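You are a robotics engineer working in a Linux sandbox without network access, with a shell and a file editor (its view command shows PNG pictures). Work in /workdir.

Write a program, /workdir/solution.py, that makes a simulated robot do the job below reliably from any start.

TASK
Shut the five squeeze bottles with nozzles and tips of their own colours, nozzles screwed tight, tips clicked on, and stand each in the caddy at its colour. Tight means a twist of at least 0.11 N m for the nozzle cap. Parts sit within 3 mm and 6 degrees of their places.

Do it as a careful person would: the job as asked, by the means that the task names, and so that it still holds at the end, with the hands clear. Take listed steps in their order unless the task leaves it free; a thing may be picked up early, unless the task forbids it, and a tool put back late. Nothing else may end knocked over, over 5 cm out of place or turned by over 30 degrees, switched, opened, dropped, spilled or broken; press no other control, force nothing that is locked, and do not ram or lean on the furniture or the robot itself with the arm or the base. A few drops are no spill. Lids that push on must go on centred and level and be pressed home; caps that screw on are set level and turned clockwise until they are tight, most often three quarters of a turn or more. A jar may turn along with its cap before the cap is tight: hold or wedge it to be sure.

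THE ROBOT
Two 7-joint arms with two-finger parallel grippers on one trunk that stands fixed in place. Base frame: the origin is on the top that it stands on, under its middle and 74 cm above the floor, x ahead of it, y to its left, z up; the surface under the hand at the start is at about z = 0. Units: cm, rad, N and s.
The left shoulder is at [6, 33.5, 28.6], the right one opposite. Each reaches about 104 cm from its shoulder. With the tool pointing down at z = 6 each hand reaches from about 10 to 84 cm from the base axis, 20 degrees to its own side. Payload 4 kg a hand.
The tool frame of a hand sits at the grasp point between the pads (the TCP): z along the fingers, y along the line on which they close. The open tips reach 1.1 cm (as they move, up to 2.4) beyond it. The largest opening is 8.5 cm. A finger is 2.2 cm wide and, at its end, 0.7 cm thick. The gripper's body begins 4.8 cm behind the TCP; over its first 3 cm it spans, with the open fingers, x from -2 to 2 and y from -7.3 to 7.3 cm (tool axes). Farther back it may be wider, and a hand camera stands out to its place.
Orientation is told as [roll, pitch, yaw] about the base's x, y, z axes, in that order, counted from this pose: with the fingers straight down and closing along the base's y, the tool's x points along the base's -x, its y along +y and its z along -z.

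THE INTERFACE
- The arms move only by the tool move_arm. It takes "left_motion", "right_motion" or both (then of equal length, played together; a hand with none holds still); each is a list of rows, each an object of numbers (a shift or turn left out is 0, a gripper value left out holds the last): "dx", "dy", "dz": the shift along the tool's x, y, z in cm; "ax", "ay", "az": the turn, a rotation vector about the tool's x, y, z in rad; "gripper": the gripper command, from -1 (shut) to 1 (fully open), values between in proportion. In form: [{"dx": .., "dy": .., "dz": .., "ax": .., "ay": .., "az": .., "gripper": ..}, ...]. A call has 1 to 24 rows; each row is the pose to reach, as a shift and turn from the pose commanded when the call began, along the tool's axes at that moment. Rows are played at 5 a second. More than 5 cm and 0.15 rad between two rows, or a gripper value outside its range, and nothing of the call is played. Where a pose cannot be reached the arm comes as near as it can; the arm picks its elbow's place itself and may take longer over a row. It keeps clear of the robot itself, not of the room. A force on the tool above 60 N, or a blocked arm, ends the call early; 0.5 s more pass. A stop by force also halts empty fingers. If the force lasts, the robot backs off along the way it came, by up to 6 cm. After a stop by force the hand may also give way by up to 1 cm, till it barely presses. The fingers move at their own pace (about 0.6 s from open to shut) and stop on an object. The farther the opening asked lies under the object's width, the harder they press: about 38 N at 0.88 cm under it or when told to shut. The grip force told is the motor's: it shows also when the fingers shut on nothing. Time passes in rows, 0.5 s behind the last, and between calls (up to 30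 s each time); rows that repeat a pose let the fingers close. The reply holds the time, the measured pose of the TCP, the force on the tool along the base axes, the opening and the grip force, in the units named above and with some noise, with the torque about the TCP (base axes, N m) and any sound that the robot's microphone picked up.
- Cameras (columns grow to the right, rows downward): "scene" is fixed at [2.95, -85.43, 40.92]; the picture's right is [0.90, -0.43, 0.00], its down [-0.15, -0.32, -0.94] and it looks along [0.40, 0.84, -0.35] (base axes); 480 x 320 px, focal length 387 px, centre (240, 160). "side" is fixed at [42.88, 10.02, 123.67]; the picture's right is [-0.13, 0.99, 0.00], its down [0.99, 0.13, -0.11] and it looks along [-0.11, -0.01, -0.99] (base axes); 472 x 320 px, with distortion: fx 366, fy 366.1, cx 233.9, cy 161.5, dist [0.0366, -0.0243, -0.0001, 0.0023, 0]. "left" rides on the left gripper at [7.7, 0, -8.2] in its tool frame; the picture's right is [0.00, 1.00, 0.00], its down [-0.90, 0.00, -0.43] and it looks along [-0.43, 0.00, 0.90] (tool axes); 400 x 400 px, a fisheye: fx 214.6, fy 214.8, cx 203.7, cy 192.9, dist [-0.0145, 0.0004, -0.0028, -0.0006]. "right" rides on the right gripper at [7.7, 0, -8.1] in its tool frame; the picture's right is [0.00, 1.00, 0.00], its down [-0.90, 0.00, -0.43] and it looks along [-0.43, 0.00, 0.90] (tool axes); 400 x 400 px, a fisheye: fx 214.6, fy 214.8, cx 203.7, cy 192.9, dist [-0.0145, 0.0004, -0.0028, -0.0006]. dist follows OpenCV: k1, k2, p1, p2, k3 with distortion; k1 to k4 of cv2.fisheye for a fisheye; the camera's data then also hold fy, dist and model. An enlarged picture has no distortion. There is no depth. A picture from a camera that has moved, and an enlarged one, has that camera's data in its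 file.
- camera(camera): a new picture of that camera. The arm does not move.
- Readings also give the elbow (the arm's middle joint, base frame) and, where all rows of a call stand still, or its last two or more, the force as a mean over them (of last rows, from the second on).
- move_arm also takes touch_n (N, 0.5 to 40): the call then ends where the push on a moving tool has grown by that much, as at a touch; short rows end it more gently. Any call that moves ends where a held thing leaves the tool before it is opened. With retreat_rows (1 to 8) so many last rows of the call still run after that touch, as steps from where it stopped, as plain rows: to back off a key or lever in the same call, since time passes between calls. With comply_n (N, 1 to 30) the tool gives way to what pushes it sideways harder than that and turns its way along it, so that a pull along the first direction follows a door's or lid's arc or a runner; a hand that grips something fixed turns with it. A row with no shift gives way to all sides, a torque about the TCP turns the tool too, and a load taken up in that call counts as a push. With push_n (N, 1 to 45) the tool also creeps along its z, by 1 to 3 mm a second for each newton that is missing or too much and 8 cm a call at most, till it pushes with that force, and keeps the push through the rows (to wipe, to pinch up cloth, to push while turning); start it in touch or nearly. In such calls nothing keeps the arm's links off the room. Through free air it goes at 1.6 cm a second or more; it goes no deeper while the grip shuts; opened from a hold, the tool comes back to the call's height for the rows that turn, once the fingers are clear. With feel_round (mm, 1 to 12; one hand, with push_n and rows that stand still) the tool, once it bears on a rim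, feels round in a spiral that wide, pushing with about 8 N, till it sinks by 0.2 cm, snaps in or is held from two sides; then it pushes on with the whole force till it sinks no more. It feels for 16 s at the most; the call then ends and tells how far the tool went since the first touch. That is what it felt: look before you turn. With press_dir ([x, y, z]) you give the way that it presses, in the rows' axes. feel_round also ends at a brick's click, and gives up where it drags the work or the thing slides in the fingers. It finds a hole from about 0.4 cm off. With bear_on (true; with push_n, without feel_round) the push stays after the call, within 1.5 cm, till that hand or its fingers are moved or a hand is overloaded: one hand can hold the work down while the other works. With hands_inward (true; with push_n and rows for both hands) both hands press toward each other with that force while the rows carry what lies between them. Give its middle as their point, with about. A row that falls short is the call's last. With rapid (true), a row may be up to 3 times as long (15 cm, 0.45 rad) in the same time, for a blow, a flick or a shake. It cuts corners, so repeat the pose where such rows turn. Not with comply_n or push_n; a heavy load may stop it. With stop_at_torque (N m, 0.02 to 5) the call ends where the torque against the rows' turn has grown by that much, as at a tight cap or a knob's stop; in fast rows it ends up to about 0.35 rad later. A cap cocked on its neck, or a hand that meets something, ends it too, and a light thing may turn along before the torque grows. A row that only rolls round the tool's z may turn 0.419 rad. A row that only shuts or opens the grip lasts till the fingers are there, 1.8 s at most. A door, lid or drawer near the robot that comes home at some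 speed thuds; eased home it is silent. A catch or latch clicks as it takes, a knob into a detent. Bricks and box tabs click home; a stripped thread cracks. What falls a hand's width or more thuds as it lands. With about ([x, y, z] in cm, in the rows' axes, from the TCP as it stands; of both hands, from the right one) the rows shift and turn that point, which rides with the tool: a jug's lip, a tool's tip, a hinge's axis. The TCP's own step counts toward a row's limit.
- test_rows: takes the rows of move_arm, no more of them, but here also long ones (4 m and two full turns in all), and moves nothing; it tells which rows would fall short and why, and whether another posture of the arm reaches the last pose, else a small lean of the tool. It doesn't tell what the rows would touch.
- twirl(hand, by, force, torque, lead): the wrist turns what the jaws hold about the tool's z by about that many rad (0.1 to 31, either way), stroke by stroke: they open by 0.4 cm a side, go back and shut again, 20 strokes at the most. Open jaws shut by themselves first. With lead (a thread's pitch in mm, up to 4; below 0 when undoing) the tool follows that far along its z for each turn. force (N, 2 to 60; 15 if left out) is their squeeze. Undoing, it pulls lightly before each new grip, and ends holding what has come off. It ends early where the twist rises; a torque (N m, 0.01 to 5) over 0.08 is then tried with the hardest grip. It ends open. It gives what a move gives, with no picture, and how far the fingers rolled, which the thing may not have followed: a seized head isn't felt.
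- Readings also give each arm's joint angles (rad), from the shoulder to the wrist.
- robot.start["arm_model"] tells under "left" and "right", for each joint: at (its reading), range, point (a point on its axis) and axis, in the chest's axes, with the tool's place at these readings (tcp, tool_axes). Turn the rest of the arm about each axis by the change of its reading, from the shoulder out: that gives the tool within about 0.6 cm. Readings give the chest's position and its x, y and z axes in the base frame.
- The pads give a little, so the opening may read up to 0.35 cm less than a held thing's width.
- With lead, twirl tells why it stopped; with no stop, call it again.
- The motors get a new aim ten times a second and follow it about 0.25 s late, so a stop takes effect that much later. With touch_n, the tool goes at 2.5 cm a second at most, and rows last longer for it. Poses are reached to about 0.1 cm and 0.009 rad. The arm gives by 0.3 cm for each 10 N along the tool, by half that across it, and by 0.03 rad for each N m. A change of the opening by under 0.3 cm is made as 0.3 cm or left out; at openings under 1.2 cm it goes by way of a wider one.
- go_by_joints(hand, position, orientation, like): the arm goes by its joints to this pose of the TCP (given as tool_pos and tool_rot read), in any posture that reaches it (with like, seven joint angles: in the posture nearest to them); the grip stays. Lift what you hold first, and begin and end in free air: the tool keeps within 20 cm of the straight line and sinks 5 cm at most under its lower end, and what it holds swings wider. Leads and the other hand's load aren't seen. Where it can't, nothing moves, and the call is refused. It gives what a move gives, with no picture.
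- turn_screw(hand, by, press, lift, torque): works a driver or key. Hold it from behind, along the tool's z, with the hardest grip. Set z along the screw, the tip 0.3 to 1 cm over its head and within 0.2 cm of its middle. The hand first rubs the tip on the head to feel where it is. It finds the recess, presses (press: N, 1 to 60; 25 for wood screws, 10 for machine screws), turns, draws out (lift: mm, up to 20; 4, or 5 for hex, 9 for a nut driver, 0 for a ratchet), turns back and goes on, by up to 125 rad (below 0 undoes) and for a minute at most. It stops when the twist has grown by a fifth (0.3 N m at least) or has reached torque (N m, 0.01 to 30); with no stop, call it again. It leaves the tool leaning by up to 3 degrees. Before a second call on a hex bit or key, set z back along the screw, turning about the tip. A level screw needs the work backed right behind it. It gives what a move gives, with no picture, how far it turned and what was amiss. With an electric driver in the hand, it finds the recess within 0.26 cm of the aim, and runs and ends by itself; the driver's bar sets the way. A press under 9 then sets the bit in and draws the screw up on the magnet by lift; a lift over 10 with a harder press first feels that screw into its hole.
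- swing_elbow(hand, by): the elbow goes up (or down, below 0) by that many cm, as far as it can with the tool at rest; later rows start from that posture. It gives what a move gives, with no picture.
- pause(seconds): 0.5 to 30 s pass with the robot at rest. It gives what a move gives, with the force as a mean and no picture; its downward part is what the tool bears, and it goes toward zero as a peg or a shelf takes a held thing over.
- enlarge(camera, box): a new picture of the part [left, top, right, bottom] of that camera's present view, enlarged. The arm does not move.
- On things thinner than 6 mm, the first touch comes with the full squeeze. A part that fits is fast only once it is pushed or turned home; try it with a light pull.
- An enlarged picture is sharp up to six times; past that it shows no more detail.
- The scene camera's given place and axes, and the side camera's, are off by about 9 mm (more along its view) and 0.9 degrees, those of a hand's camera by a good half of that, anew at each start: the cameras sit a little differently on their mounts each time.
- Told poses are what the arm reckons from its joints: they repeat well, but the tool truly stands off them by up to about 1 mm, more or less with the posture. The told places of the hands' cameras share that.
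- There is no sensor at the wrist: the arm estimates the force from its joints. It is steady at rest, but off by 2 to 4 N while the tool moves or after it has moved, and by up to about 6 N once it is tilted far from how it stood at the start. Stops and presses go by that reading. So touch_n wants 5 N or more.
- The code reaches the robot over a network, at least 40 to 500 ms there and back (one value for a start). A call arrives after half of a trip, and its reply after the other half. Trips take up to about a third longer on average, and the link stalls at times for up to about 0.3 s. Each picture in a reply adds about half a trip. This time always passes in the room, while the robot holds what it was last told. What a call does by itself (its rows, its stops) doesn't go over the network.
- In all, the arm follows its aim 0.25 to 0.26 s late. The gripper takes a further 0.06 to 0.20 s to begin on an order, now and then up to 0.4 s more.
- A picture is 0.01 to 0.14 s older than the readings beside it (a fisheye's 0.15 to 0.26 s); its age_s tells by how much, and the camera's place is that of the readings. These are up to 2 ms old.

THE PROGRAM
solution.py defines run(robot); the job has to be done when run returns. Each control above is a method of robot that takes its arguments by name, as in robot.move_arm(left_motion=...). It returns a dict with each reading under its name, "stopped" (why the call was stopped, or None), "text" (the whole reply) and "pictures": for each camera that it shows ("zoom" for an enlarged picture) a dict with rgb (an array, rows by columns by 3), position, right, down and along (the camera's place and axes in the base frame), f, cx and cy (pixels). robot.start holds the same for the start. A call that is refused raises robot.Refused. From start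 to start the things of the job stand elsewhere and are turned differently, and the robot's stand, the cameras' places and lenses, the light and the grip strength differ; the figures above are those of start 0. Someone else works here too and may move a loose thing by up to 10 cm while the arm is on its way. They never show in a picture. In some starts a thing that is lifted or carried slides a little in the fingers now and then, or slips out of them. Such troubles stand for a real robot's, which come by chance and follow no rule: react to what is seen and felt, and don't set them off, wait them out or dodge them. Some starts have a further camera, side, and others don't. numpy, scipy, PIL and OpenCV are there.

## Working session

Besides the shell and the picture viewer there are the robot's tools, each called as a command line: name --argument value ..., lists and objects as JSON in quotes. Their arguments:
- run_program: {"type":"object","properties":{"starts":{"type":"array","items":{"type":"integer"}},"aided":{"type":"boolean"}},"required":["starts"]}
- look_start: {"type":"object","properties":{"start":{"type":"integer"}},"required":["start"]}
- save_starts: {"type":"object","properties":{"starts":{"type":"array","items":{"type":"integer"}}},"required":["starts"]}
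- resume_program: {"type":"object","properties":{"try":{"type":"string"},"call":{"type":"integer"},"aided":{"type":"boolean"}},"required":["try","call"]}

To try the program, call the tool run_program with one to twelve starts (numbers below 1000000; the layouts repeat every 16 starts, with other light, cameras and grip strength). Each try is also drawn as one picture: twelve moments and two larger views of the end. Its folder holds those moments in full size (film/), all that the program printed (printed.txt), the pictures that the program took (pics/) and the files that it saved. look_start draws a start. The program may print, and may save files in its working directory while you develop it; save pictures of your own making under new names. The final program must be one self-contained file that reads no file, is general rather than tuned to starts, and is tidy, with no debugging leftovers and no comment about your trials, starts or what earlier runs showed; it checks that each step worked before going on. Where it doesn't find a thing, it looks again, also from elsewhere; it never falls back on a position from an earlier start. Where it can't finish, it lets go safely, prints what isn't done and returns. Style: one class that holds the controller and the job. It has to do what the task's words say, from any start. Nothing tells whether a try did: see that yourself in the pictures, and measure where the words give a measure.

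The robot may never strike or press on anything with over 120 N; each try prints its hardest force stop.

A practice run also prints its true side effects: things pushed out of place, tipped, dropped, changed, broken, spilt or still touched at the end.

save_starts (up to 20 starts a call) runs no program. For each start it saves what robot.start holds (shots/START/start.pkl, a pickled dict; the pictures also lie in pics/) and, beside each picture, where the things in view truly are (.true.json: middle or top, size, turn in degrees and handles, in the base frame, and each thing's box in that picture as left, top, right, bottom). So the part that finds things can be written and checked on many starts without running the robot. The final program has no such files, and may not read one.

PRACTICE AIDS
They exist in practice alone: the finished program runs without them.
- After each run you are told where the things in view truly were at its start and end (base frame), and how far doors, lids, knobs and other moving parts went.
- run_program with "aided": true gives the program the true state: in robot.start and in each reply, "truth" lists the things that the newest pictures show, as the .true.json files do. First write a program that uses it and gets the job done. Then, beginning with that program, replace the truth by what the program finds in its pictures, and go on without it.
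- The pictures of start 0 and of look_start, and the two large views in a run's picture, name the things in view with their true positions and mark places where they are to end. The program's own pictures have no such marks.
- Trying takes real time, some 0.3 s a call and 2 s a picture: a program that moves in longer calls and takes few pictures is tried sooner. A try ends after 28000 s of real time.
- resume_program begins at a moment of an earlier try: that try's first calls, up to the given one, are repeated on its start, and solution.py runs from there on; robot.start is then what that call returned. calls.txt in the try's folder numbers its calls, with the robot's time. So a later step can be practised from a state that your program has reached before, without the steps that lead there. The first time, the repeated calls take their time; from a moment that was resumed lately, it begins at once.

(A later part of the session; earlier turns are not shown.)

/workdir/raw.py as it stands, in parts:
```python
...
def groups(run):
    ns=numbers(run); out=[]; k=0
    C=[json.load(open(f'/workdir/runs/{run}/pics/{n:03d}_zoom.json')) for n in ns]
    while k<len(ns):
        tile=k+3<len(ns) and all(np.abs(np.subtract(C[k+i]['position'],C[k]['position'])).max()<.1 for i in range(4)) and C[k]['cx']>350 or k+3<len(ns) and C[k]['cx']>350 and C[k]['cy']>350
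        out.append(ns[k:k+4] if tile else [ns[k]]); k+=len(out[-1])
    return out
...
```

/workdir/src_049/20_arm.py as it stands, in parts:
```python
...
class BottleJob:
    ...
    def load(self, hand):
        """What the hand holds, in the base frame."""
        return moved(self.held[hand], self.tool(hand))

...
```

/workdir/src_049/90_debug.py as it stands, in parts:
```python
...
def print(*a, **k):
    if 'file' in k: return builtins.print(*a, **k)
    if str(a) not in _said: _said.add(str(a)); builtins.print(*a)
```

run_program --starts '[4000,4001,4002,4003,4004,4005,4006,4007,4008,4009,4010,4011]'

```text
start 4000: the program ran to its end; ended at 2191 s after 1446 calls; force stops 0; side effects: none; picture: runs/049_start4000/film.png
truly, at the start (base frame, cm): bottle caddy middle [37.5, 9.9, 2.1], turned -85.0 degrees; squeeze bottle middle [40.8, 45.3, 6.4], turned 97.0 degrees; squeeze bottle middle [19.3, 63.0, 2.1], turned 59.0 degrees; squeeze bottle middle [40.6, 37.6, 6.4], turned 74.0 degrees; squeeze bottle middle [18.9, 24.1, 5.5], turned 79.0 degrees; squeeze bottle middle [29.8, 40.0, 6.4], turned -105.0 degrees; nozzle cap middle [45.6, -21.9, 2.3], turned 100.0 degrees; tip cap middle [42.0, -6.7, 0.6], turned 109.0 degrees; nozzle cap middle [35.1, -41.2, 1.4], turned -33.0 degrees; tip cap middle [46.5, 0.3, 0.7], turned -171.0 degrees; nozzle cap middle [39.8, -15.9, 2.3], turned 134.0 degrees; tip cap middle [25.8, -41.2, 0.7], turned -6.0 degrees; nozzle cap middle [43.5, -38.1, 1.4], turned -82.0 degrees; tip cap middle [56.4, -15.7, 0.7], turned -36.0 degrees; nozzle cap middle [27.9, 4.2, 1.4], turned -110.0 degrees; tip cap middle [56.0, -24.0, 0.7], turned 5.0 degrees
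truly, at the end (base frame, cm): bottle caddy middle [37.5, 9.9, 2.1], turned -85.0 degrees; squeeze bottle middle [37.5, 21.2, 6.5], turned 149.0 degrees; squeeze bottle middle [38.0, 15.7, 6.5], turned -22.0 degrees; squeeze bottle middle [38.5, 10.1, 6.5], turned 153.0 degrees; squeeze bottle middle [39.0, 4.4, 6.5], turned -39.0 degrees; squeeze bottle middle [39.5, -1.1, 6.5], turned -38.0 degrees; nozzle cap middle [37.5, 21.2, 12.7], turned 142.0 degrees; tip cap middle [37.5, 21.2, 14.4], turned -99.0 degrees; nozzle cap middle [38.0, 15.7, 12.7], turned 131.0 degrees; tip cap middle [38.0, 15.7, 14.4], turned 125.0 degrees; nozzle cap middle [38.5, 10.1, 12.7], turned -19.0 degrees; tip cap middle [38.5, 10.1, 14.4], turned -23.0 degrees; nozzle cap middle [39.0, 4.4, 12.7], turned -118.0 degrees; tip cap middle [39.0, 4.4, 14.4], turned -120.0 degrees; nozzle cap middle [39.5, -1.1, 12.7], turned -29.0 degrees; tip cap middle [39.5, -1.1, 14.4], turned -30.0 degrees
all five bottles are shut and stand in the caddy

start 4001: the program ran to its end; ended at 2006 s after 1346 calls; force stops 0; side effects: none; picture: runs/049_start4001/film.png
truly, at the start (base frame, cm): bottle caddy middle [37.1, 7.6, 2.1], turned -95.0 degrees; squeeze bottle middle [40.5, 43.6, 6.4], turned -69.0 degrees; squeeze bottle middle [28.0, 61.5, 2.1], turned 4.0 degrees; squeeze bottle middle [39.3, 35.9, 6.4], turned 101.0 degrees; squeeze bottle middle [26.5, 29.2, 6.4], turned -160.0 degrees; squeeze bottle middle [16.0, 33.3, 5.5], turned -29.0 degrees; nozzle cap middle [33.6, -28.8, 2.3], turned -119.0 degrees; tip cap middle [52.2, -21.9, 0.7], turned -20.0 degrees; nozzle cap middle [51.4, -30.8, 1.4], turned 67.0 degrees; tip cap middle [23.2,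 -38.7, 0.7], turned -86.0 degrees; nozzle cap middle [41.3, -23.4, 2.3], turned -1.0 degrees; tip cap middle [43.7, -39.2, 0.7], turned -61.0 degrees; nozzle cap middle [20.7, 15.9, 1.4], turned -133.0 degrees; tip cap middle [19.8, -1.0, 0.7], turned 4.0 degrees; nozzle cap middle [29.3, -30.2, 2.3], turned -24.0 degrees; tip cap middle [21.5, -11.8, 0.6], turned -170.0 degrees
truly, at the end (base frame, cm): bottle caddy middle [37.1, 7.6, 2.1], turned -95.0 degrees; squeeze bottle middle [39.0, 18.6, 6.5], turned -160.0 degrees; squeeze bottle middle [38.5, 13.0, 6.5], turned -172.0 degrees; squeeze bottle middle [38.1, 7.4, 6.5], turned 154.0 degrees; squeeze bottle middle [37.5, 2.0, 6.5], turned -151.0 degrees; squeeze bottle middle [37.2, -3.7, 6.5], turned 122.0 degrees; nozzle cap middle [39.0, 18.6, 12.7], turned -43.0 degrees; tip cap middle [39.0, 18.6, 14.4], turned -38.0 degrees; nozzle cap middle [38.5, 13.0, 12.7], turned -63.0 degrees; tip cap middle [38.5, 13.0, 14.4], turned -68.0 degrees; nozzle cap middle [38.1, 7.4, 12.7], turned -68.0 degrees; tip cap middle [38.1, 7.4, 14.4], turned -49.0 degrees; nozzle cap middle [37.5, 2.0, 12.7], turned -34.0 degrees; tip cap middle [37.5, 2.0, 14.4], turned -35.0 degrees; nozzle cap middle [37.2, -3.7, 12.7], turned 119.0 degrees; tip cap middle [37.2, -3.7, 14.4], turned -137.0 degrees
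all five bottles are shut and stand in the caddy

start 4002: the program ran to its end; ended at 2467 s after 1425 calls; force stops 0; side effects: none; picture: runs/049_start4002/film.png
truly, at the start (base frame, cm): bottle caddy middle [35.8, 9.0, 2.1], turned -90.0 degrees; squeeze bottle middle [39.3, 43.5, 6.4], turned -67.0 degrees; squeeze bottle middle [28.4, 60.3, 5.5], turned 160.0 degrees; squeeze bottle middle [37.7, 34.4, 6.4], turned -8.0 degrees; squeeze bottle middle [28.1, 27.5, 6.4], turned 95.0 degrees; squeeze bottle middle [18.1, 32.9, 5.5], turned -102.0 degrees; nozzle cap middle [52.2, -17.1, 1.4], turned -136.0 degrees; tip cap middle [27.8, 11.0, 0.7], turned 30.0 degrees; nozzle cap middle [46.8, -24.9, 2.3], turned -113.0 degrees; tip cap middle [38.7, -44.0, 0.7], turned -97.0 degrees; nozzle cap middle [37.3, -17.2, 2.3], turned 37.0 degrees; tip cap middle [17.7, -12.5, 0.7], turned 48.0 degrees; nozzle cap middle [43.5, 3.1, 1.4], turned 161.0 degrees; tip cap middle [25.3, -18.2, 1.6], turned 40.0 degrees; nozzle cap middle [47.4, -31.7, 2.3], turned 19.0 degrees; tip cap middle [24.1, -33.8, 1.6], turned 79.0 degrees
truly, at the end (base frame, cm): bottle caddy middle [35.8, 9.0, 2.1], turned -90.0 degrees; squeeze bottle middle [36.8, 20.2, 6.5], turned 180.0 degrees; squeeze bottle middle [36.8, 14.6, 6.5], turned -104.0 degrees; squeeze bottle middle [36.7, 8.9, 6.5], turned 10.0 degrees; squeeze bottle middle [36.8, 3.3, 6.5], turned 102.0 degrees; squeeze bottle middle [36.9, -2.1, 6.5], turned -166.0 degrees; nozzle cap middle [36.8, 20.2, 12.7], turned -72.0 degrees; tip cap middle [36.8, 20.2, 14.4], turned -71.0 degrees; nozzle cap middle [36.8, 14.6, 12.7], turned -60.0 degrees; tip cap middle [36.8, 14.6, 14.4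], turned -70.0 degrees; nozzle cap middle [36.7, 8.9, 12.7], turned -97.0 degrees; tip cap middle [36.7, 8.9, 14.4], turned -77.0 degrees; nozzle cap middle [36.8, 3.3, 12.7], turned -32.0 degrees; tip cap middle [36.8, 3.3, 14.4], turned -44.0 degrees; nozzle cap middle [36.9, -2.1, 12.7], turned -51.0 degrees; tip cap middle [36.9, -2.1, 14.4], turned -21.0 degrees
all five bottles are shut and stand in the caddy

start 4003: the program ran to its end; ended at 3334 s after 2207 calls; force stops 0; side effects: none; picture: runs/049_start4003/film.png
truly, at the start (base frame, cm): bottle caddy middle [33.4, 18.6, 2.1], turned -87.0 degrees; squeeze bottle middle [33.2, 53.8, 6.4], turned -76.0 degrees; squeeze bottle middle [27.9, 70.8, 2.1], turned -5.0 degrees; squeeze bottle middle [27.6, 47.2, 6.4], turned 18.0 degrees; squeeze bottle middle [22.5, 38.8, 6.4], turned 52.0 degrees; squeeze bottle middle [21.3, 49.5, 6.4], turned 173.0 degrees; nozzle cap middle [27.4, -19.5, 2.3], turned 173.0 degrees; tip cap middle [56.8, -10.9, 0.7], turned 29.0 degrees; nozzle cap middle [29.1, -32.2, 1.4], turned 56.0 degrees; tip cap middle [44.4, 0.1, 1.0], turned 24.0 degrees; nozzle cap middle [30.7, -8.7, 2.3], turned -13.0 degrees; tip cap middle [23.8, -9.8, 1.6], turned 70.0 degrees; nozzle cap middle [47.3, -17.4, 1.4], turned -14.0 degrees; tip cap middle [27.0, 3.0, 0.6], turned 90.0 degrees; nozzle cap middle [16.1, -7.0, 1.4], turned 68.0 degrees; tip cap middle [25.2, 5.0, 0.7], turned -162.0 degrees
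truly, at the end (base frame, cm): bottle caddy middle [33.4, 18.6, 2.1], turned -87.0 degrees; squeeze bottle middle [33.8, 29.9, 6.5], turned -123.0 degrees; squeeze bottle middle [34.1, 24.3, 6.5], turned 122.0 degrees; squeeze bottle middle [34.4, 18.6, 6.5], turned 34.0 degrees; squeeze bottle middle [-6.9, 9.5, 2.1], turned -169.0 degrees; squeeze bottle middle [35.0, 7.5, 6.5], turned 9.0 degrees; nozzle cap middle [33.8, 29.9, 12.7], turned -38.0 degrees; tip cap middle [33.8, 29.9, 14.4], turned -24.0 degrees; nozzle cap middle [34.1, 24.3, 12.7], turned -34.0 degrees; tip cap middle [34.1, 24.3, 14.4], turned 85.0 degrees; nozzle cap middle [34.4, 18.6, 12.7], turned -45.0 degrees; tip cap middle [34.4, 18.6, 14.4], turned -78.0 degrees; nozzle cap middle [47.3, -17.4, 1.4], turned -14.0 degrees; tip cap middle [29.5, 1.9, 0.6], turned 77.0 degrees; nozzle cap middle [35.0, 7.5, 12.7], turned 128.0 degrees; tip cap middle [35.0, 7.5, 14.4], turned 115.0 degrees
teal: the teal bottle slipped out of the right hand
teal: the left arm finds no way
teal: the left arm finds no way
teal: the left arm finds no way
teal: the left arm finds no way
teal: the left arm finds no way
teal: the left arm finds no way
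teal: the left arm finds no way
teal: the left arm finds no way
teal: the left arm finds no way
teal: the left arm finds no way
teal: the left arm finds no way
teal: the left arm finds no way
yellow: the yellow bottle slipped out of the left hand
yellow: the yellow tip slipped out of the right hand
yellow: the right hand did not get the yellow tip
teal: the left arm finds no way
teal: the left arm finds no way
teal: the left arm finds no way
teal: the left arm finds no way
teal: the left arm finds no way
teal: the left arm finds no way
teal: the left arm finds no way
teal: the left arm finds no way
teal: the left arm finds no way
teal: the left arm finds no way
teal: the left arm finds no way
teal: the left arm finds no way
teal: the left arm finds no way
teal: the left arm finds no way
teal: the left arm finds no way
teal: the left arm finds no way
teal: the left arm finds no way
teal: the left arm finds no way
teal: the left arm finds no way
teal: the left arm finds no way
teal: the left arm finds no way
teal: the left arm finds no way
teal: the left arm finds no way
teal: the left arm finds no way
teal: the left arm finds no way
teal: the left arm finds no way
teal: the left arm finds no way
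teal: the left arm finds no way
teal: the left arm finds no way
teal: the left arm finds no way
teal: the left arm finds no way
teal: the left arm finds no way
teal: the left arm finds no way
teal: the left arm finds no way
teal: the left arm finds no way
teal: the left arm finds no way
teal: the left arm finds no way
teal: the left arm finds no way
teal: the left arm finds no way
teal: the left arm finds no way
teal: the left arm finds no way
teal: the left arm finds no way
teal: the left arm finds no way
teal: the left arm finds no way
teal: the left arm finds no way
teal: the left arm finds no way
teal: the left arm finds no way
teal: the left arm finds no way
teal: the left arm finds no way
teal: the left arm finds no way
teal: the left arm finds no way
teal: the left arm finds no way
not done: teal

start 4004: the program ran to its end; ended at 2748 s after 1493 calls; force stops 0; side effects: none; picture: runs/049_start4004/film.png
truly, at the start (base frame, cm): bottle caddy middle [30.7, 3.8, 2.1], turned 179.0 degrees; squeeze bottle middle [39.3, 35.3, 6.4], turned 29.0 degrees; squeeze bottle middle [26.8, 43.2, 6.4], turned 14.0 degrees; squeeze bottle middle [30.7, 28.5, 6.4], turned 81.0 degrees; squeeze bottle middle [21.4, 13.2, 3.5], turned 124.0 degrees; squeeze bottle middle [18.4, 42.6, 2.1], turned 83.0 degrees; nozzle cap middle [45.1, -30.0, 2.3], turned 162.0 degrees; tip cap middle [42.7, -49.4, 0.7], turned -104.0 degrees; nozzle cap middle [28.5, -17.0, 1.4], turned 0.0 degrees; tip cap middle [12.7, -16.8, 0.7], turned 100.0 degrees; nozzle cap middle [33.7, -32.1, 2.3], turned 64.0 degrees; tip cap middle [35.5, -40.2, 1.6], turned 158.0 degrees; nozzle cap middle [18.9, -6.9, 1.4], turned 26.0 degrees; tip cap middle [13.5, -42.7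, 0.7], turned 70.0 degrees; nozzle cap middle [52.0, -31.5, 1.4], turned 90.0 degrees; tip cap middle [50.9, -39.9, 0.6], turned 21.0 degrees
truly, at the end (base frame, cm): bottle caddy middle [30.7, 3.8, 2.1], turned 179.0 degrees; squeeze bottle middle [41.8, 2.5, 6.5], turned -116.0 degrees; squeeze bottle middle [36.2, 2.7, 6.5], turned 20.0 degrees; squeeze bottle middle [30.6, 2.8, 6.5], turned 120.0 degrees; squeeze bottle middle [25.0, 2.8, 6.5], turned 37.0 degrees; squeeze bottle middle [19.4, 3.0, 6.5], turned 67.0 degrees; nozzle cap middle [41.8, 2.5, 12.7], turned 125.0 degrees; tip cap middle [41.8, 2.5, 14.4], turned 110.0 degrees; nozzle cap middle [36.2, 2.7, 12.7], turned -84.0 degrees; tip cap middle [36.2, 2.7, 14.4], turned -102.0 degrees; nozzle cap middle [30.6, 2.8, 12.7], turned -69.0 degrees; tip cap middle [30.6, 2.8, 14.4], turned -98.0 degrees; nozzle cap middle [25.0, 2.8, 12.7], turned -83.0 degrees; tip cap middle [25.0, 2.8, 14.4], turned -75.0 degrees; nozzle cap middle [19.4, 3.0, 12.7], turned -81.0 degrees; tip cap middle [19.4, 3.0, 14.4], turned 59.0 degrees
orange: the right hand did not get the orange tip
purple: the purple bottle slipped out of the left hand
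all five bottles are shut and stand in the caddy

start 4005: the program ran to its end; ended at 2387 s after 1493 calls; force stops 0; side effects: none; picture: runs/049_start4005/film.png
truly, at the start (base frame, cm): bottle caddy middle [26.6, -5.1, 2.1], turned 5.0 degrees; squeeze bottle middle [33.2, 30.2, 6.4], turned -76.0 degrees; squeeze bottle middle [18.7, 34.3, 6.4], turned 112.0 degrees; squeeze bottle middle [31.9, 22.7, 6.4], turned -101.0 degrees; squeeze bottle middle [30.6, 7.1, 5.5], turned -56.0 degrees; squeeze bottle middle [22.8, 27.0, 6.4], turned -111.0 degrees; nozzle cap middle [28.6, -15.9, 1.4], turned -153.0 degrees; tip cap middle [14.2, -14.2, 0.7], turned 72.0 degrees; nozzle cap middle [41.6, -39.5, 2.3], turned -22.0 degrees; tip cap middle [41.3, -34.0, 1.6], turned 18.0 degrees; nozzle cap middle [28.1, -40.3, 2.3], turned 104.0 degrees; tip cap middle [18.7, -43.9, 1.6], turned 90.0 degrees; nozzle cap middle [36.2, -30.8, 2.3], turned -36.0 degrees; tip cap middle [19.6, -33.7, 1.6], turned 96.0 degrees; nozzle cap middle [38.8, -52.6, 1.4], turned -160.0 degrees; tip cap middle [26.6, -45.5, 1.6], turned -23.0 degrees
truly, at the end (base frame, cm): bottle caddy middle [26.6, -5.1, 2.1], turned 5.0 degrees; squeeze bottle middle [15.3, -5.2, 6.5], turned -96.0 degrees; squeeze bottle middle [20.9, -4.7, 6.5], turned 124.0 degrees; squeeze bottle middle [26.5, -4.1, 6.5], turned -95.0 degrees; squeeze bottle middle [32.1, -3.6, 6.5], turned 138.0 degrees; squeeze bottle middle [37.6, -3.1, 6.5], turned -99.0 degrees; nozzle cap middle [15.3, -5.2, 12.7], turned 24.0 degrees; tip cap middle [15.3, -5.2, 14.4], turned -11.0 degrees; nozzle cap middle [20.9, -4.7, 12.7], turned -32.0 degrees; tip cap middle [20.9, -4.7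, 14.4], turned -17.0 degrees; nozzle cap middle [26.5, -4.1, 12.7], turned -85.0 degrees; tip cap middle [26.5, -4.1, 14.4], turned -78.0 degrees; nozzle cap middle [32.1, -3.6, 12.7], turned 120.0 degrees; tip cap middle [32.1, -3.6, 14.4], turned 120.0 degrees; nozzle cap middle [37.6, -3.1, 12.7], turned 14.0 degrees; tip cap middle [37.6, -3.1, 14.4], turned 82.0 degrees
orange: the orange bottle slipped out of the right hand
pink: the pink bottle slipped out of the right hand
all five bottles are shut and stand in the caddy

start 4006: the program ran to its end; ended at 2153 s after 1445 calls; force stops 0; side effects: none; picture: runs/049_start4006/film.png
truly, at the start (base frame, cm): bottle caddy middle [32.6, 12.1, 2.1], turned -15.0 degrees; squeeze bottle middle [40.4, 45.6, 6.4], turned -68.0 degrees; squeeze bottle middle [34.7, 60.8, 5.5], turned 11.0 degrees; squeeze bottle middle [40.6, 37.0, 6.4], turned -83.0 degrees; squeeze bottle middle [23.7, 25.2, 5.5], turned 90.0 degrees; squeeze bottle middle [28.6, 39.7, 6.4], turned 32.0 degrees; nozzle cap middle [33.1, -39.9, 1.4], turned -137.0 degrees; tip cap middle [19.6, -13.6, 0.6], turned 170.0 degrees; nozzle cap middle [43.7, -23.4, 2.3], turned 161.0 degrees; tip cap middle [40.6, -6.3, 0.7], turned -174.0 degrees; nozzle cap middle [33.4, -27.8, 2.3], turned 17.0 degrees; tip cap middle [57.8, -19.1, 0.7], turned -57.0 degrees; nozzle cap middle [22.4, -16.7, 2.3], turned -157.0 degrees; tip cap middle [41.9, -35.6, 1.6], turned -37.0 degrees; nozzle cap middle [26.5, 0.8, 1.4], turned 154.0 degrees; tip cap middle [32.9, -15.6, 1.6], turned 61.0 degrees
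truly, at the end (base frame, cm): bottle caddy middle [32.6, 12.1, 2.1], turned -15.0 degrees; squeeze bottle middle [22.0, 16.1, 6.5], turned -117.0 degrees; squeeze bottle middle [27.4, 14.4, 6.5], turned 132.0 degrees; squeeze bottle middle [32.8, 13.0, 6.5], turned -166.0 degrees; squeeze bottle middle [38.2, 11.6, 6.5], turned 133.0 degrees; squeeze bottle middle [43.7, 10.2, 6.5], turned 159.0 degrees; nozzle cap middle [22.0, 16.1, 12.7], turned 25.0 degrees; tip cap middle [22.0, 16.1, 14.4], turned -116.0 degrees; nozzle cap middle [27.4, 14.4, 12.7], turned -81.0 degrees; tip cap middle [27.4, 14.4, 14.4], turned -75.0 degrees; nozzle cap middle [32.8, 13.0, 13.0], turned 4.0 degrees; tip cap middle [32.8, 13.0, 14.8], turned -60.0 degrees; nozzle cap middle [38.2, 11.6, 12.7], turned -15.0 degrees; tip cap middle [38.2, 11.6, 14.4], turned 20.0 degrees; nozzle cap middle [43.7, 10.2, 12.7], turned 38.0 degrees; tip cap middle [43.7, 10.2, 14.4], turned 65.0 degrees
all five bottles are shut and stand in the caddy

start 4007: the program ran to its end; ended at 2160 s after 1400 calls; force stops 0; side effects: none; picture: runs/049_start4007/film.png
truly, at the start (base frame, cm): bottle caddy middle [38.3, -1.8, 2.1], turned 109.0 degrees; squeeze bottle middle [38.8, 35.9, 6.4], turned -72.0 degrees; squeeze bottle middle [14.0, 39.7, 2.1], turned 86.0 degrees; squeeze bottle middle [38.4, 27.4, 6.4], turned -87.0 degrees; squeeze bottle middle [14.3, 2.7, 5.5], turned -23.0 degrees; squeeze bottle middle [28.6, 32.0, 6.4], turned -107.0 degrees; nozzle cap middle [26.2, -48.6, 1.4], turned 102.0 degrees; tip cap middle [41.6, -28.6, 1.5], turned 153.0 degrees; nozzle cap middle [49.7, -41.5, 1.4], turned -73.0 degrees; tip cap middle [37.9,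 -44.3, 1.5], turned 128.0 degrees; nozzle cap middle [34.2, -32.0, 2.3], turned 108.0 degrees; tip cap middle [50.6, -26.1, 0.6], turned 25.0 degrees; nozzle cap middle [33.5, -40.2, 2.3], turned 159.0 degrees; tip cap middle [17.1, -38.4, 0.7], turned -72.0 degrees; nozzle cap middle [20.8, -43.4, 1.4], turned -120.0 degrees; tip cap middle [30.6, -30.8, 1.5], turned 15.0 degrees
truly, at the end (base frame, cm): bottle caddy middle [38.3, -1.8, 2.1], turned 109.0 degrees; squeeze bottle middle [40.9, -12.8, 6.5], turned -141.0 degrees; squeeze bottle middle [39.2, -7.4, 6.5], turned 117.0 degrees; squeeze bottle middle [37.4, -2.1, 6.5], turned -13.0 degrees; squeeze bottle middle [35.5, 3.2, 6.5], turned -98.0 degrees; squeeze bottle middle [33.7, 8.5, 6.5], turned 173.0 degrees; nozzle cap middle [40.9, -12.8, 12.7], turned -31.0 degrees; tip cap middle [40.9, -12.8, 14.4], turned 0.0 degrees; nozzle cap middle [39.2, -7.4, 12.7], turned -45.0 degrees; tip cap middle [39.2, -7.4, 14.4], turned -14.0 degrees; nozzle cap middle [37.4, -2.1, 12.7], turned -10.0 degrees; tip cap middle [37.4, -2.1, 14.4], turned 97.0 degrees; nozzle cap middle [35.5, 3.2, 12.7], turned -116.0 degrees; tip cap middle [35.5, 3.2, 14.4], turned -104.0 degrees; nozzle cap middle [33.7, 8.5, 12.7], turned -152.0 degrees; tip cap middle [33.7, 8.5, 14.4], turned 50.0 degrees
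teal: the right hand did not get the teal nozzle
all five bottles are shut and stand in the caddy

start 4008: the program ran to its end; ended at 2013 s after 1359 calls; force stops 0; side effects: none; picture: runs/049_start4008/film.png
truly, at the start (base frame, cm): bottle caddy middle [37.7, -11.1, 2.1], turned 89.0 degrees; squeeze bottle middle [39.8, 24.3, 6.4], turned -70.0 degrees; squeeze bottle middle [14.4, 28.5, 5.5], turned 172.0 degrees; squeeze bottle middle [40.2, 17.1, 6.4], turned 31.0 degrees; squeeze bottle middle [33.8, 13.9, 6.4], turned 84.0 degrees; squeeze bottle middle [27.0, 18.8, 6.4], turned 172.0 degrees; nozzle cap middle [52.5, -38.6, 1.4], turned 82.0 degrees; tip cap middle [16.4, -49.8, 0.7], turned 54.0 degrees; nozzle cap middle [21.4, -37.4, 1.4], turned 51.0 degrees; tip cap middle [37.8, -65.7, 0.7], turned -146.0 degrees; nozzle cap middle [34.9, -45.9, 2.3], turned 61.0 degrees; tip cap middle [30.1, -25.2, 0.7], turned -147.0 degrees; nozzle cap middle [42.3, -42.8, 2.3], turned -176.0 degrees; tip cap middle [47.6, -23.4, 0.7], turned -27.0 degrees; nozzle cap middle [28.7, -63.4, 1.1], turned 98.0 degrees; tip cap middle [26.4, -49.9, 1.6], turned -22.0 degrees
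truly, at the end (base frame, cm): bottle caddy middle [37.7, -11.1, 2.1], turned 89.0 degrees; squeeze bottle middle [36.4, -22.2, 6.5], turned -161.0 degrees; squeeze bottle middle [36.6, -16.7, 6.5], turned 68.0 degrees; squeeze bottle middle [36.6, -11.2, 6.5], turned 40.0 degrees; squeeze bottle middle [36.8, -5.5, 6.5], turned 75.0 degrees; squeeze bottle middle [37.0, 0.1, 6.5], turned 39.0 degrees; nozzle cap middle [36.4, -22.2, 12.7], turned -61.0 degrees; tip cap middle [36.4, -22.2, 14.4], turned -77.0 degrees; nozzle cap middle [36.6, -16.7, 12.7], turned -175.0 degrees; tip cap middle [36.6, -16.7, 14.4], turned -156.0 degrees; nozzle cap middle [36.6, -11.2, 12.7], turned -67.0 degrees; tip cap middle [36.6, -11.2, 14.4], turned -60.0 degrees; nozzle cap middle [36.8, -5.5, 12.7], turned -53.0 degrees; tip cap middle [36.8, -5.5, 14.4], turned -52.0 degrees; nozzle cap middle [37.0, 0.1, 12.7], turned 168.0 degrees; tip cap middle [37.0, 0.1, 14.4], turned -92.0 degrees
all five bottles are shut and stand in the caddy

start 4009: the program ran to its end; ended at 2212 s after 1446 calls; force stops 0; side effects: none; picture: runs/049_start4009/film.png
truly, at the start (base frame, cm): bottle caddy middle [30.8, 14.0, 2.1], turned -90.0 degrees; squeeze bottle middle [33.1, 49.4, 6.4], turned -144.0 degrees; squeeze bottle middle [3.3, 42.5, 5.5], turned 46.0 degrees; squeeze bottle middle [32.1, 42.9, 6.4], turned 178.0 degrees; squeeze bottle middle [21.5, 24.2, 5.5], turned 12.0 degrees; squeeze bottle middle [24.8, 45.0, 6.4], turned -105.0 degrees; nozzle cap middle [42.3, 1.4, 1.4], turned -7.0 degrees; tip cap middle [38.0, -1.7, 0.6], turned 45.0 degrees; nozzle cap middle [40.8, -24.6, 2.3], turned -123.0 degrees; tip cap middle [37.8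, -11.3, 1.6], turned 174.0 degrees; nozzle cap middle [27.4, -17.7, 2.3], turned 72.0 degrees; tip cap middle [58.8, -9.0, 0.7], turned -92.0 degrees; nozzle cap middle [35.9, -26.4, 2.3], turned 29.0 degrees; tip cap middle [38.8, -36.2, 0.7], turned -34.0 degrees; nozzle cap middle [16.0, 1.2, 1.4], turned -48.0 degrees; tip cap middle [38.6, 7.8, 0.7], turned 167.0 degrees
truly, at the end (base frame, cm): bottle caddy middle [30.8, 14.0, 2.1], turned -90.0 degrees; squeeze bottle middle [31.8, 25.3, 6.5], turned 95.0 degrees; squeeze bottle middle [31.8, 19.6, 6.5], turned -91.0 degrees; squeeze bottle middle [31.8, 14.0, 6.5], turned -99.0 degrees; squeeze bottle middle [31.8, 8.4, 6.5], turned -5.0 degrees; squeeze bottle middle [31.9, 2.9, 6.5], turned -18.0 degrees; nozzle cap middle [31.8, 25.3, 12.7], turned -60.0 degrees; tip cap middle [31.8, 25.3, 14.4], turned 112.0 degrees; nozzle cap middle [31.8, 19.6, 12.7], turned 166.0 degrees; tip cap middle [31.8, 19.6, 14.4], turned 166.0 degrees; nozzle cap middle [31.8, 14.0, 12.7], turned -50.0 degrees; tip cap middle [31.8, 14.0, 14.4], turned -40.0 degrees; nozzle cap middle [31.8, 8.4, 12.7], turned -78.0 degrees; tip cap middle [31.8, 8.4, 14.4], turned -62.0 degrees; nozzle cap middle [31.9, 2.9, 12.7], turned 137.0 degrees; tip cap middle [31.9, 2.9, 14.4], turned 141.0 degrees
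all five bottles are shut and stand in the caddy

start 4010: the program ran to its end; ended at 2496 s after 1475 calls; force stops 0; side effects: none; picture: runs/049_start4010/film.png
truly, at the start (base frame, cm): bottle caddy middle [37.6, 14.5, 2.1], turned 82.0 degrees; squeeze bottle middle [36.6, 47.4, 6.4], turned 19.0 degrees; squeeze bottle middle [29.8, 66.5, 2.1], turned -3.0 degrees; squeeze bottle middle [36.2, 40.1, 6.4], turned 1.0 degrees; squeeze bottle middle [25.0, 32.8, 6.4], turned -142.0 degrees; squeeze bottle middle [23.0, 43.6, 6.4], turned -160.0 degrees; nozzle cap middle [27.5, -34.1, 1.4], turned -86.0 degrees; tip cap middle [55.8, -10.1, 0.7], turned 162.0 degrees; nozzle cap middle [28.4, -16.4, 2.3], turned 171.0 degrees; tip cap middle [34.9, -4.4, 1.6], turned 104.0 degrees; nozzle cap middle [35.2, -20.7, 2.3], turned 154.0 degrees; tip cap middle [42.5, -6.7, 1.6], turned 111.0 degrees; nozzle cap middle [36.7, -28.9, 2.3], turned -135.0 degrees; tip cap middle [17.6, -10.4, 0.7], turned -61.0 degrees; nozzle cap middle [47.9, -16.4, 2.3], turned 48.0 degrees; tip cap middle [17.8, 7.3, 0.7], turned 67.0 degrees
truly, at the end (base frame, cm): bottle caddy middle [37.6, 14.5, 2.1], turned 82.0 degrees; squeeze bottle middle [35.0, 3.7, 6.5], turned 143.0 degrees; squeeze bottle middle [35.8, 9.2, 6.5], turned 47.0 degrees; squeeze bottle middle [36.7, 14.6, 6.5], turned -21.0 degrees; squeeze bottle middle [37.4, 20.2, 6.5], turned -79.0 degrees; squeeze bottle middle [38.3, 25.8, 6.5], turned -77.0 degrees; nozzle cap middle [35.0, 3.7, 12.7], turned -60.0 degrees; tip cap middle [35.0, 3.7, 14.4], turned -28.0 degrees; nozzle cap middle [35.8, 9.2, 12.7], turned -56.0 degrees; tip cap middle [35.8, 9.2, 14.4],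 turned -95.0 degrees; nozzle cap middle [36.7, 14.6, 12.7], turned 14.0 degrees; tip cap middle [36.7, 14.6, 14.4], turned -19.0 degrees; nozzle cap middle [37.4, 20.2, 12.7], turned 15.0 degrees; tip cap middle [37.4, 20.2, 14.4], turned 4.0 degrees; nozzle cap middle [38.3, 25.8, 12.7], turned 130.0 degrees; tip cap middle [38.3, 25.8, 14.4], turned 150.0 degrees
orange: the orange bottle slipped out of the right hand
purple: the tip cannot be set on with this grasp
all five bottles are shut and stand in the caddy

start 4011: the program ran to its end; ended at 2440 s after 1552 calls; force stops 0; side effects: none; picture: runs/049_start4011/film.png
truly, at the start (base frame, cm): bottle caddy middle [32.8, 11.4, 2.1], turned -31.0 degrees; squeeze bottle middle [33.8, 43.0, 6.4], turned -52.0 degrees; squeeze bottle middle [28.5, 61.6, 2.1], turned 1.0 degrees; squeeze bottle middle [39.8, 35.7, 6.4], turned -85.0 degrees; squeeze bottle middle [17.3, 33.0, 2.1], turned -88.0 degrees; squeeze bottle middle [15.2, 41.1, 2.1], turned 92.0 degrees; nozzle cap middle [32.4, -40.8, 1.4], turned -102.0 degrees; tip cap middle [35.1, -2.1, 0.7], turned 174.0 degrees; nozzle cap middle [42.6, -13.0, 2.3], turned -5.0 degrees; tip cap middle [16.9, -10.6, 0.7], turned -42.0 degrees; nozzle cap middle [33.8, -17.3, 2.3], turned 0.0 degrees; tip cap middle [13.6, -1.4, 0.7], turned -77.0 degrees; nozzle cap middle [47.4, -24.6, 2.3], turned 91.0 degrees; tip cap middle [56.8, -37.4, 0.7], turned -39.0 degrees; nozzle cap middle [21.2, -4.5, 1.4], turned -154.0 degrees; tip cap middle [46.5, -4.2, 0.7], turned -128.0 degrees
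truly, at the end (base frame, cm): bottle caddy middle [25.6, 15.9, 2.1], turned -31.0 degrees; squeeze bottle middle [16.5, 22.6, 6.5], turned -169.0 degrees; squeeze bottle middle [21.3, 19.7, 6.5], turned -170.0 degrees; squeeze bottle middle [26.2, 16.8, 6.5], turned -66.0 degrees; squeeze bottle middle [31.0, 13.9, 6.5], turned 28.0 degrees; squeeze bottle middle [35.8, 11.1, 6.5], turned 96.0 degrees; nozzle cap middle [16.5, 22.6, 12.7], turned -76.0 degrees; tip cap middle [16.5, 22.6, 14.4], turned -77.0 degrees; nozzle cap middle [21.3, 19.7, 12.7], turned -70.0 degrees; tip cap middle [21.3, 19.7, 14.4], turned -102.0 degrees; nozzle cap middle [26.2, 16.8, 12.7], turned -87.0 degrees; tip cap middle [26.2, 16.8, 14.4], turned -84.0 degrees; nozzle cap middle [31.0, 13.9, 12.7], turned -24.0 degrees; tip cap middle [31.0, 13.9, 14.4], turned -10.0 degrees; nozzle cap middle [35.8, 11.1, 12.7], turned -110.0 degrees; tip cap middle [35.8, 11.1, 14.4], turned -111.0 degrees
orange: the orange hole is not where it was
teal: the teal bottle slipped out of the left hand
purple: the purple bottle slipped out of the right hand
all five bottles are shut and stand in the caddy
```

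```bash
cd /workdir && ls runs/049_start4006 runs/049_start4006/pics | head -20; head -c 1500 runs/049_start4006/calls.txt; echo; grep -n -i "torque" runs/049_start4006/calls.txt | cut -c1-400; cat pv.py raw.py
```

```text
runs/049_start4006:
calls.txt
film
film.png
pics
printed.txt
solution.py

runs/049_start4006/pics:
000_left.json
000_left.png
000_right.json
000_right.png
000_scene.json
000_scene.png
000_side.json
000_side.png
005_zoom.json
005_zoom.png
006_zoom.json
1 1.1 s move_arm
2 2.9 s go_by_joints
3 3.7 s move_arm
4 4.8 s pause
5 4.9 s enlarge
6 5.0 s enlarge
7 5.2 s enlarge
8 5.3 s enlarge
9 8.2 s go_by_joints
10 9.0 s move_arm
11 10.1 s pause
12 10.2 s enlarge
13 10.3 s enlarge
14 10.4 s enlarge
15 10.6 s enlarge
16 13.3 s go_by_joints
17 14.1 s move_arm
18 15.2 s pause
19 15.2 s enlarge
20 15.4 s enlarge
21 15.5 s enlarge
22 15.7 s enlarge
23 18.4 s go_by_joints
24 19.1 s move_arm
25 20.2 s pause
26 20.3 s enlarge
27 20.4 s enlarge
28 20.6 s enlarge
29 20.7 s enlarge
30 23.4 s go_by_joints
31 25.9 s go_by_joints
32 26.7 s move_arm
33 27.8 s pause
34 27.9 s enlarge
35 28.0 s enlarge
36 28.1 s enlarge
37 28.2 s enlarge
38 37.8 s go_by_joints
39 38.6 s move_arm
40 39.6 s pause
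41 39.7 s enlarge
42 39.9 s enlarge
43 40.0 s enlarge
44 40.1 s enlarge
45 48.8 s go_by_joints
46 49.6 s move_arm
47 50.6 s pause
48 50.7 s enlarge
49 50.9 s enlarge
50 51.0 s enlarge
51 51.1 s enlarge
52 52.1 s move_arm
53 53.7 s go_by_joints
54 54.5 s move_arm
55 55.5 s pause
56 55.6 s enlarge
57 55.8 s enlarge
58 55.9 s enlarge
59 56.0 s enlarge
60 59.3 s go_by_joints
61 60.1 s move_arm
62 61.2 s pause
63 61.3 s enlarge
64 61.4 s enlarge
65 61.5 s enlarge
66 61.6 s enlarge
67 64.4 s go_by_joints
68 65.2 s move_arm
69 66.2 s pause
70 66.3 s enlarge
71 66.5 s enlarge
72 66.6 s enlarge
73 66.7 s enlarge
74 69.4 s go_by_joints
75 70.2 s move_arm
76 71.3 s pause
77 71.3 s enlarge
78 71.5 s enlarge
79 71.6 s enlarge
80 71.8 s enlarge
81 74.5 s go_by_joints
82 77
from raw import *
run=sys.argv[1]; lo,hi=int(sys.argv[2]),int(sys.argv[3]); size=int(sys.argv[4]) if len(sys.argv)>4 else 250
ims=[]
for g in groups(run):
    if lo<=g[0]<=hi:
        if len(g)==4: v=wide(run,g,'right'); items=[(g[0],v.rgb,v.told)]
        else: items=[(n,pic(run,n)['rgb'],camera_pose(pic(run,n))) for n in g]
        for n,im,P in items:
            im=cv2.resize(im,(size,size),interpolation=cv2.INTER_AREA); cv2.putText(im,f'{n} {np.round(P[:3,3]).astype(int)}',(3,14),0,.5,(255,0,0),2); ims.append(im)
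            if len(sys.argv)>5: print(n,P[:3,3],P[:3,2],P[:3,1])
save('v/a.png',mosaic(ims,2000//size))
"""Views of un-aided runs, rebuilt from their pictures."""
from dev import *
import json,os
def pic(run,n):
    f=f'/workdir/runs/{run}/pics/{n:03d}_zoom'
    d=json.load(open(f+'.json')); d['rgb']=util.rd(f+'.png'); return d
def numbers(run): return sorted(int(f.split('_')[0]) for f in os.listdir(f'/workdir/runs/{run}/pics') if f.endswith('zoom.png'))
def groups(run):
    ns=numbers(run); out=[]; k=0
    C=[json.load(open(f'/workdir/runs/{run}/pics/{n:03d}_zoom.json')) for n in ns]
    while k<len(ns):
        tile=k+3<len(ns) and all(np.abs(np.subtract(C[k+i]['position'],C[k]['position'])).max()<.1 for i in range(4)) and C[k]['cx']>350 or k+3<len(ns) and C[k]['cx']>350 and C[k]['cy']>350
        out.append(ns[k:k+4] if tile else [ns[k]]); k+=len(out[-1])
    return out
def ortho_axes(d):
    P=camera_pose(d); u,_,vt=np.linalg.svd(P[:3,:3]); P[:3,:3]=u@vt; return P
def wide(run,ns,hand):
    size,f=840,500.; joined=np.zeros((size,size,3),np.uint8)
    for (sx,sy),n in zip(itertools.product((-1,1),(-1,1)),ns):
        t=pic(run,n); scale=f/t['f']; warp=np.c_[scale*np.eye(2),size/2-scale*np.array([t['cx'],t['cy']])]
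        part=np.s_[(sy>0)*size//2:(1+(sy>0))*size//2,(sx>0)*size//2:(1+(sx>0))*size//2]
        joined[part]=cv2.warpAffine(t['rgb'],warp,(size,size))[part]
    return Record(hand=hand,rgb=joined,f=f,centre=np.full(2,size/2),told=ortho_axes(t),number=ns[0])
def close(run,n,hand):
    t=pic(run,n); return Record(hand=hand,rgb=t['rgb'],f=t['f'],centre=np.array([t['cx'],t['cy']]),told=ortho_axes(t),hands=[],number=n)
def first_views(run):
    G=[g for g in groups(run)][:14]
    return [wide(run,g,'right' if k<7 else 'left') for k,g in enumerate(G)]
def raw_job(run):
    r=Fake(); r.start=util.load(run.split('start')[1]); return BottleJob(r)
def raw_look(run):
    j=raw_job(run); V=first_views(run); j.survey=lambda: V
    f=f'/workdir/runs/{run}/cal.pkl'
    if os.path.exists(f): j.lens_error,P=pickle.load(open(f,'rb'))
    else:
        P=j.calibrate(V); pickle.dump((j.lens_error,P),open(f,'wb'))
    j.calibrate=lambda v: P
    j.first_look(); return j,V

def any_views(run):
    if run.startswith('038'): return raw_job(run),first_views(run)
    return job_of(run),[view(run,n) for n in range(1,15)]
def any_look(run,change=None,cached=True):
    j,V=any_views(run)
    if change: V=[change(v) for v in V]
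    j.survey=lambda: V
    f=f'/workdir/runs/{run}/cal.pkl'
    if os.path.exists(f) and cached: j.lens_error,P=pickle.load(open(f,'rb'))
    else:
        P=j.calibrate(V)
        if cached: pickle.dump((j.lens_error,P),open(f,'wb'))
    j.calibrate=lambda v: P
    j.first_look(); return j,V
RUNS=[os.path.basename(d) for p in ('033','037','038','046') for d in sorted(glob.glob(f'/workdir/runs/{p}_*'))]
def layout(run): return int(run.split('start')[1])%16
```

```bash
cd /workdir && python - <<'E'
L=[l.split() for l in open('runs/049_start4006/calls.txt')]
t=[float(l[1]) for l in L]
# screw strokes: long move_arm calls
for k in range(1,len(L)):
    dt=t[k]-t[k-1]
    if L[k][3]=='move_arm' and dt>3 and 0: print(L[k],round(dt,1))
s=''
for k in range(1,len(L)):
    s+=f"{L[k][0]}{ {'move_arm':'m','go_by_joints':'j','pause':'p','enlarge':'e'}[L[k][3]]}{t[k]-t[k-1]:.1f} "
open('v/calls4006.txt','w').write(s)
E
python - <<'E'
import sys; sys.path.insert(0,'/workdir')
import os; os.chdir('/workdir')
from raw import *
run='049_start4006'
for g in groups(run):
    if len(g)==1:
        d=json.load(open(f'runs/{run}/pics/{g[0]:03d}_zoom.json')); P=np.array(d['position'])
        if np.linalg.norm(P[:2]-[31,-10])<12 and P[2]>36: print(g[0],P.round(1),end=' | ')
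E
```

```text
148 [23.9 -5.9 36.7] | 153 [23.9 -5.9 36.7] | 162 [23.7 -5.9 44.7] | 192 [ 38.  -16.1  41.4] | 200 [ 38.  -16.2  40.5] | 213 [23.  -8.5 46.4] | 236 [ 23.1 -10.1  46.6] | 254 [23.3 -9.9 46.6] | 268 [ 38.3 -12.   46.6] | 296 [ 38.8 -16.3  44.1] | 304 [ 38.9 -16.4  42.8] | 317 [24.1 -7.1 46.5] | 455 [ 35.9 -15.1  43.3] | 463 [ 36.2 -15.1  42.3] | 475 [23.2 -9.9 46.4] | 493 [23.2 -9.8 46.4] | 506 [25.3 -4.5 46.2] | 552 [ 37.8 -13.9  46.7] | 704 [ 23.5 -10.   46. ] | 721 [23.4 -9.8 46. ] | 739 [23.4 -9.7 45.8] | 757 [23.2 -9.8 45.8] | 770 [27.4 -2.8 45.8] | 799 [ 36.8 -15.7  45.4] | 807 [ 37.1 -15.7  44.3] | 819 [24.6 -6.  45.8] | 941 [24.2 -6.3 37. ] | 946 [24.2 -6.3 37. ] | 955 [24.1 -6.4 44.8] | 1002 [ 22.9 -10.7  46.4] | 1020 [ 23.  -10.1  46.3] | 1038 [23.  -9.6 46.3] | 1055 [ 23.  -10.3  46.3] | 1069 [ 29.9 -17.9  46. ] | 1123 [ 37.6 -18.   43.8] | 1131 [ 37.7 -18.   42.6] | 1143 [24.6 -6.3 46.3] | 1260 [24.  -5.9 36.6] | 1265 [24.  -5.9 36.6] | 1274 [24.1 -6.3 44.6] | 1300 [ 37.7 -16.1  41.1] | 1308 [ 38.  -16.4  39.8] | 1320 [23.  -9.6 46.3] | 1336 [ 23.  -10.3  46.3] | 1353 [23.  -9.9 46.3] | 1367 [ 37.4 -14.   46.2] | 1413 [ 37.6 -14.2  46.4] | 
```

View /workdir/runs/049_start4006/film.png

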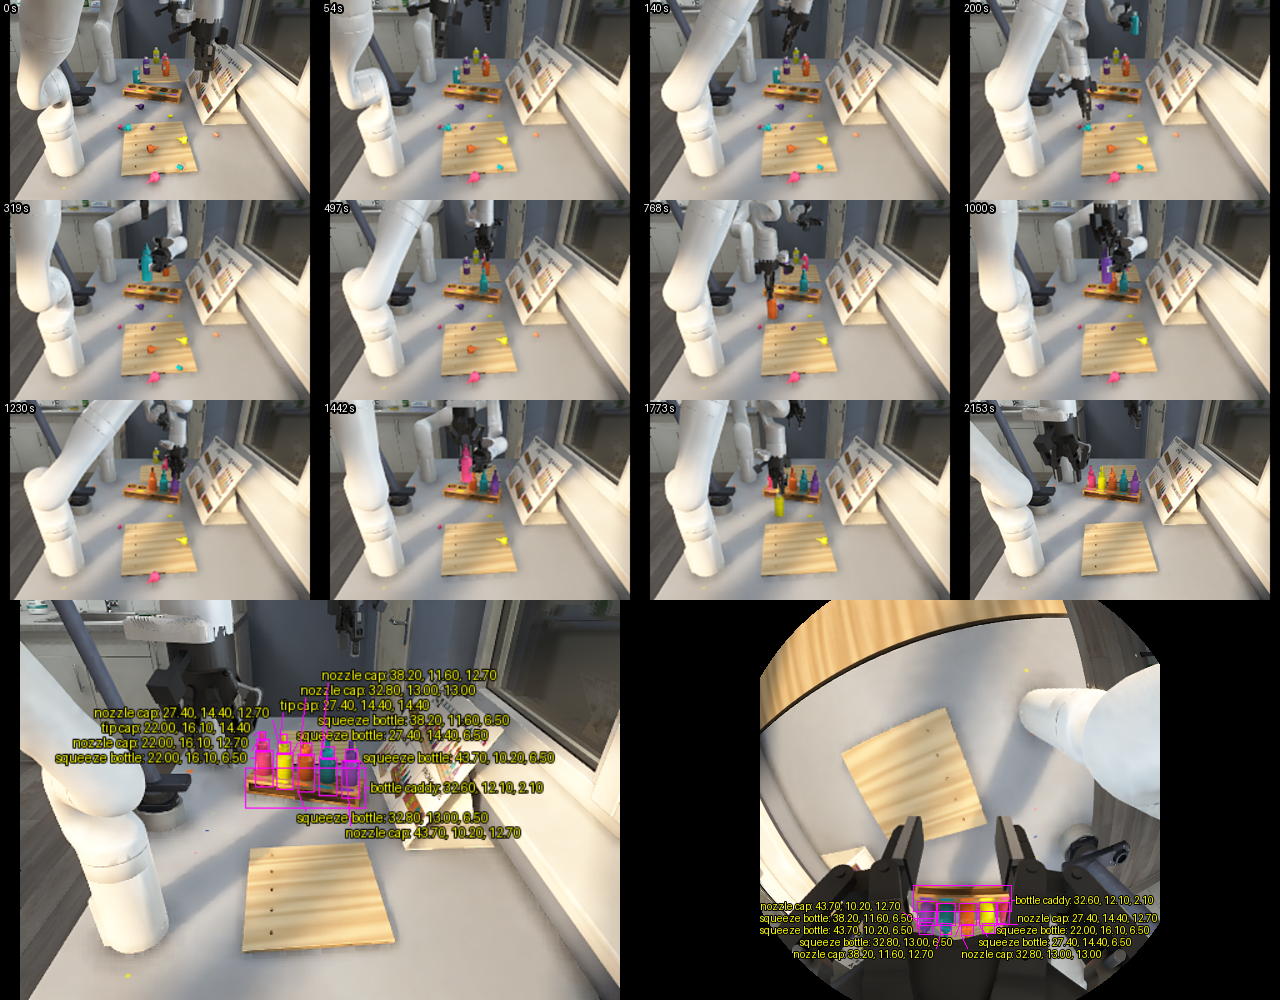

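```bash
cd /workdir && python - <<'E'
s=open('v/calls4006.txt').read().split()
print(' '.join(s[448:530])); print(); print(' '.join(s[205:275]))
E
python pv.py 049_start4006 452 556 330
```

```text
450p3.7 451e0.1 452m1.0 453m3.2 454m1.6 455m1.7 456m1.8 457m1.4 458m1.0 459p1.1 460e0.0 461p1.2 462e0.0 463p4.1 464e0.1 465m1.4 466m1.7 467j2.5 468m1.0 469p1.0 470e0.1 471m1.4 472p1.1 473e0.1 474m1.3 475m3.4 476m1.3 477m1.2 478p1.1 479e0.1 480m2.1 481j5.3 482j5.3 483m1.3 484m1.2 485p1.1 486e0.1 487p1.1 488e0.1 489m4.0 490p1.1 491e0.1 492p1.1 493e0.1 494m7.2 495m1.2 496m1.1 497m1.3 498j3.4 499m0.8 500m1.8 501m1.0 502p1.0 503e0.1 504p1.1 505e0.1 506p5.1 507e0.0 508m1.0 509m3.2 510m1.4 511m1.2 512m1.2 513j3.4 514m0.8 515j2.1 516m0.8 517p1.1 518e0.0 519m1.2 520m2.8 521m2.1 522m1.4 523m1.4 524m1.2 525m0.8 526p1.1 527e0.1 528m1.5 529p1.1 530e0.1 531m1.4

207p1.1 208e0.1 209p3.8 210e0.1 211m1.1 212m3.2 213m1.4 214m7.0 215m1.2 216m1.2 217j13.7 218m0.8 219m0.9 220m1.0 221p1.1 222e0.1 223p1.1 224e0.1 225p3.8 226e0.1 227m1.0 228m3.2 229m1.4 230m5.0 231m1.8 232m1.2 233m1.2 234p1.1 235e0.0 236p1.2 237e0.0 238p4.4 239e0.1 240m1.4 241m1.6 242j3.6 243m0.8 244p1.1 245e0.1 246m1.5 247p1.1 248e0.1 249m1.3 250m3.4 251m1.2 252m1.0 253p1.1 254e0.1 255m1.8 256j4.9 257j4.6 258m1.8 259m1.1 260p1.1 261e0.1 262p1.1 263e0.1 264m2.7 265m0.8 266m0.8 267m0.7 268p1.1 269e0.1 270p1.1 271e0.1 272m6.9 273m1.2 274m1.2 275m1.3 276j3.4
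```

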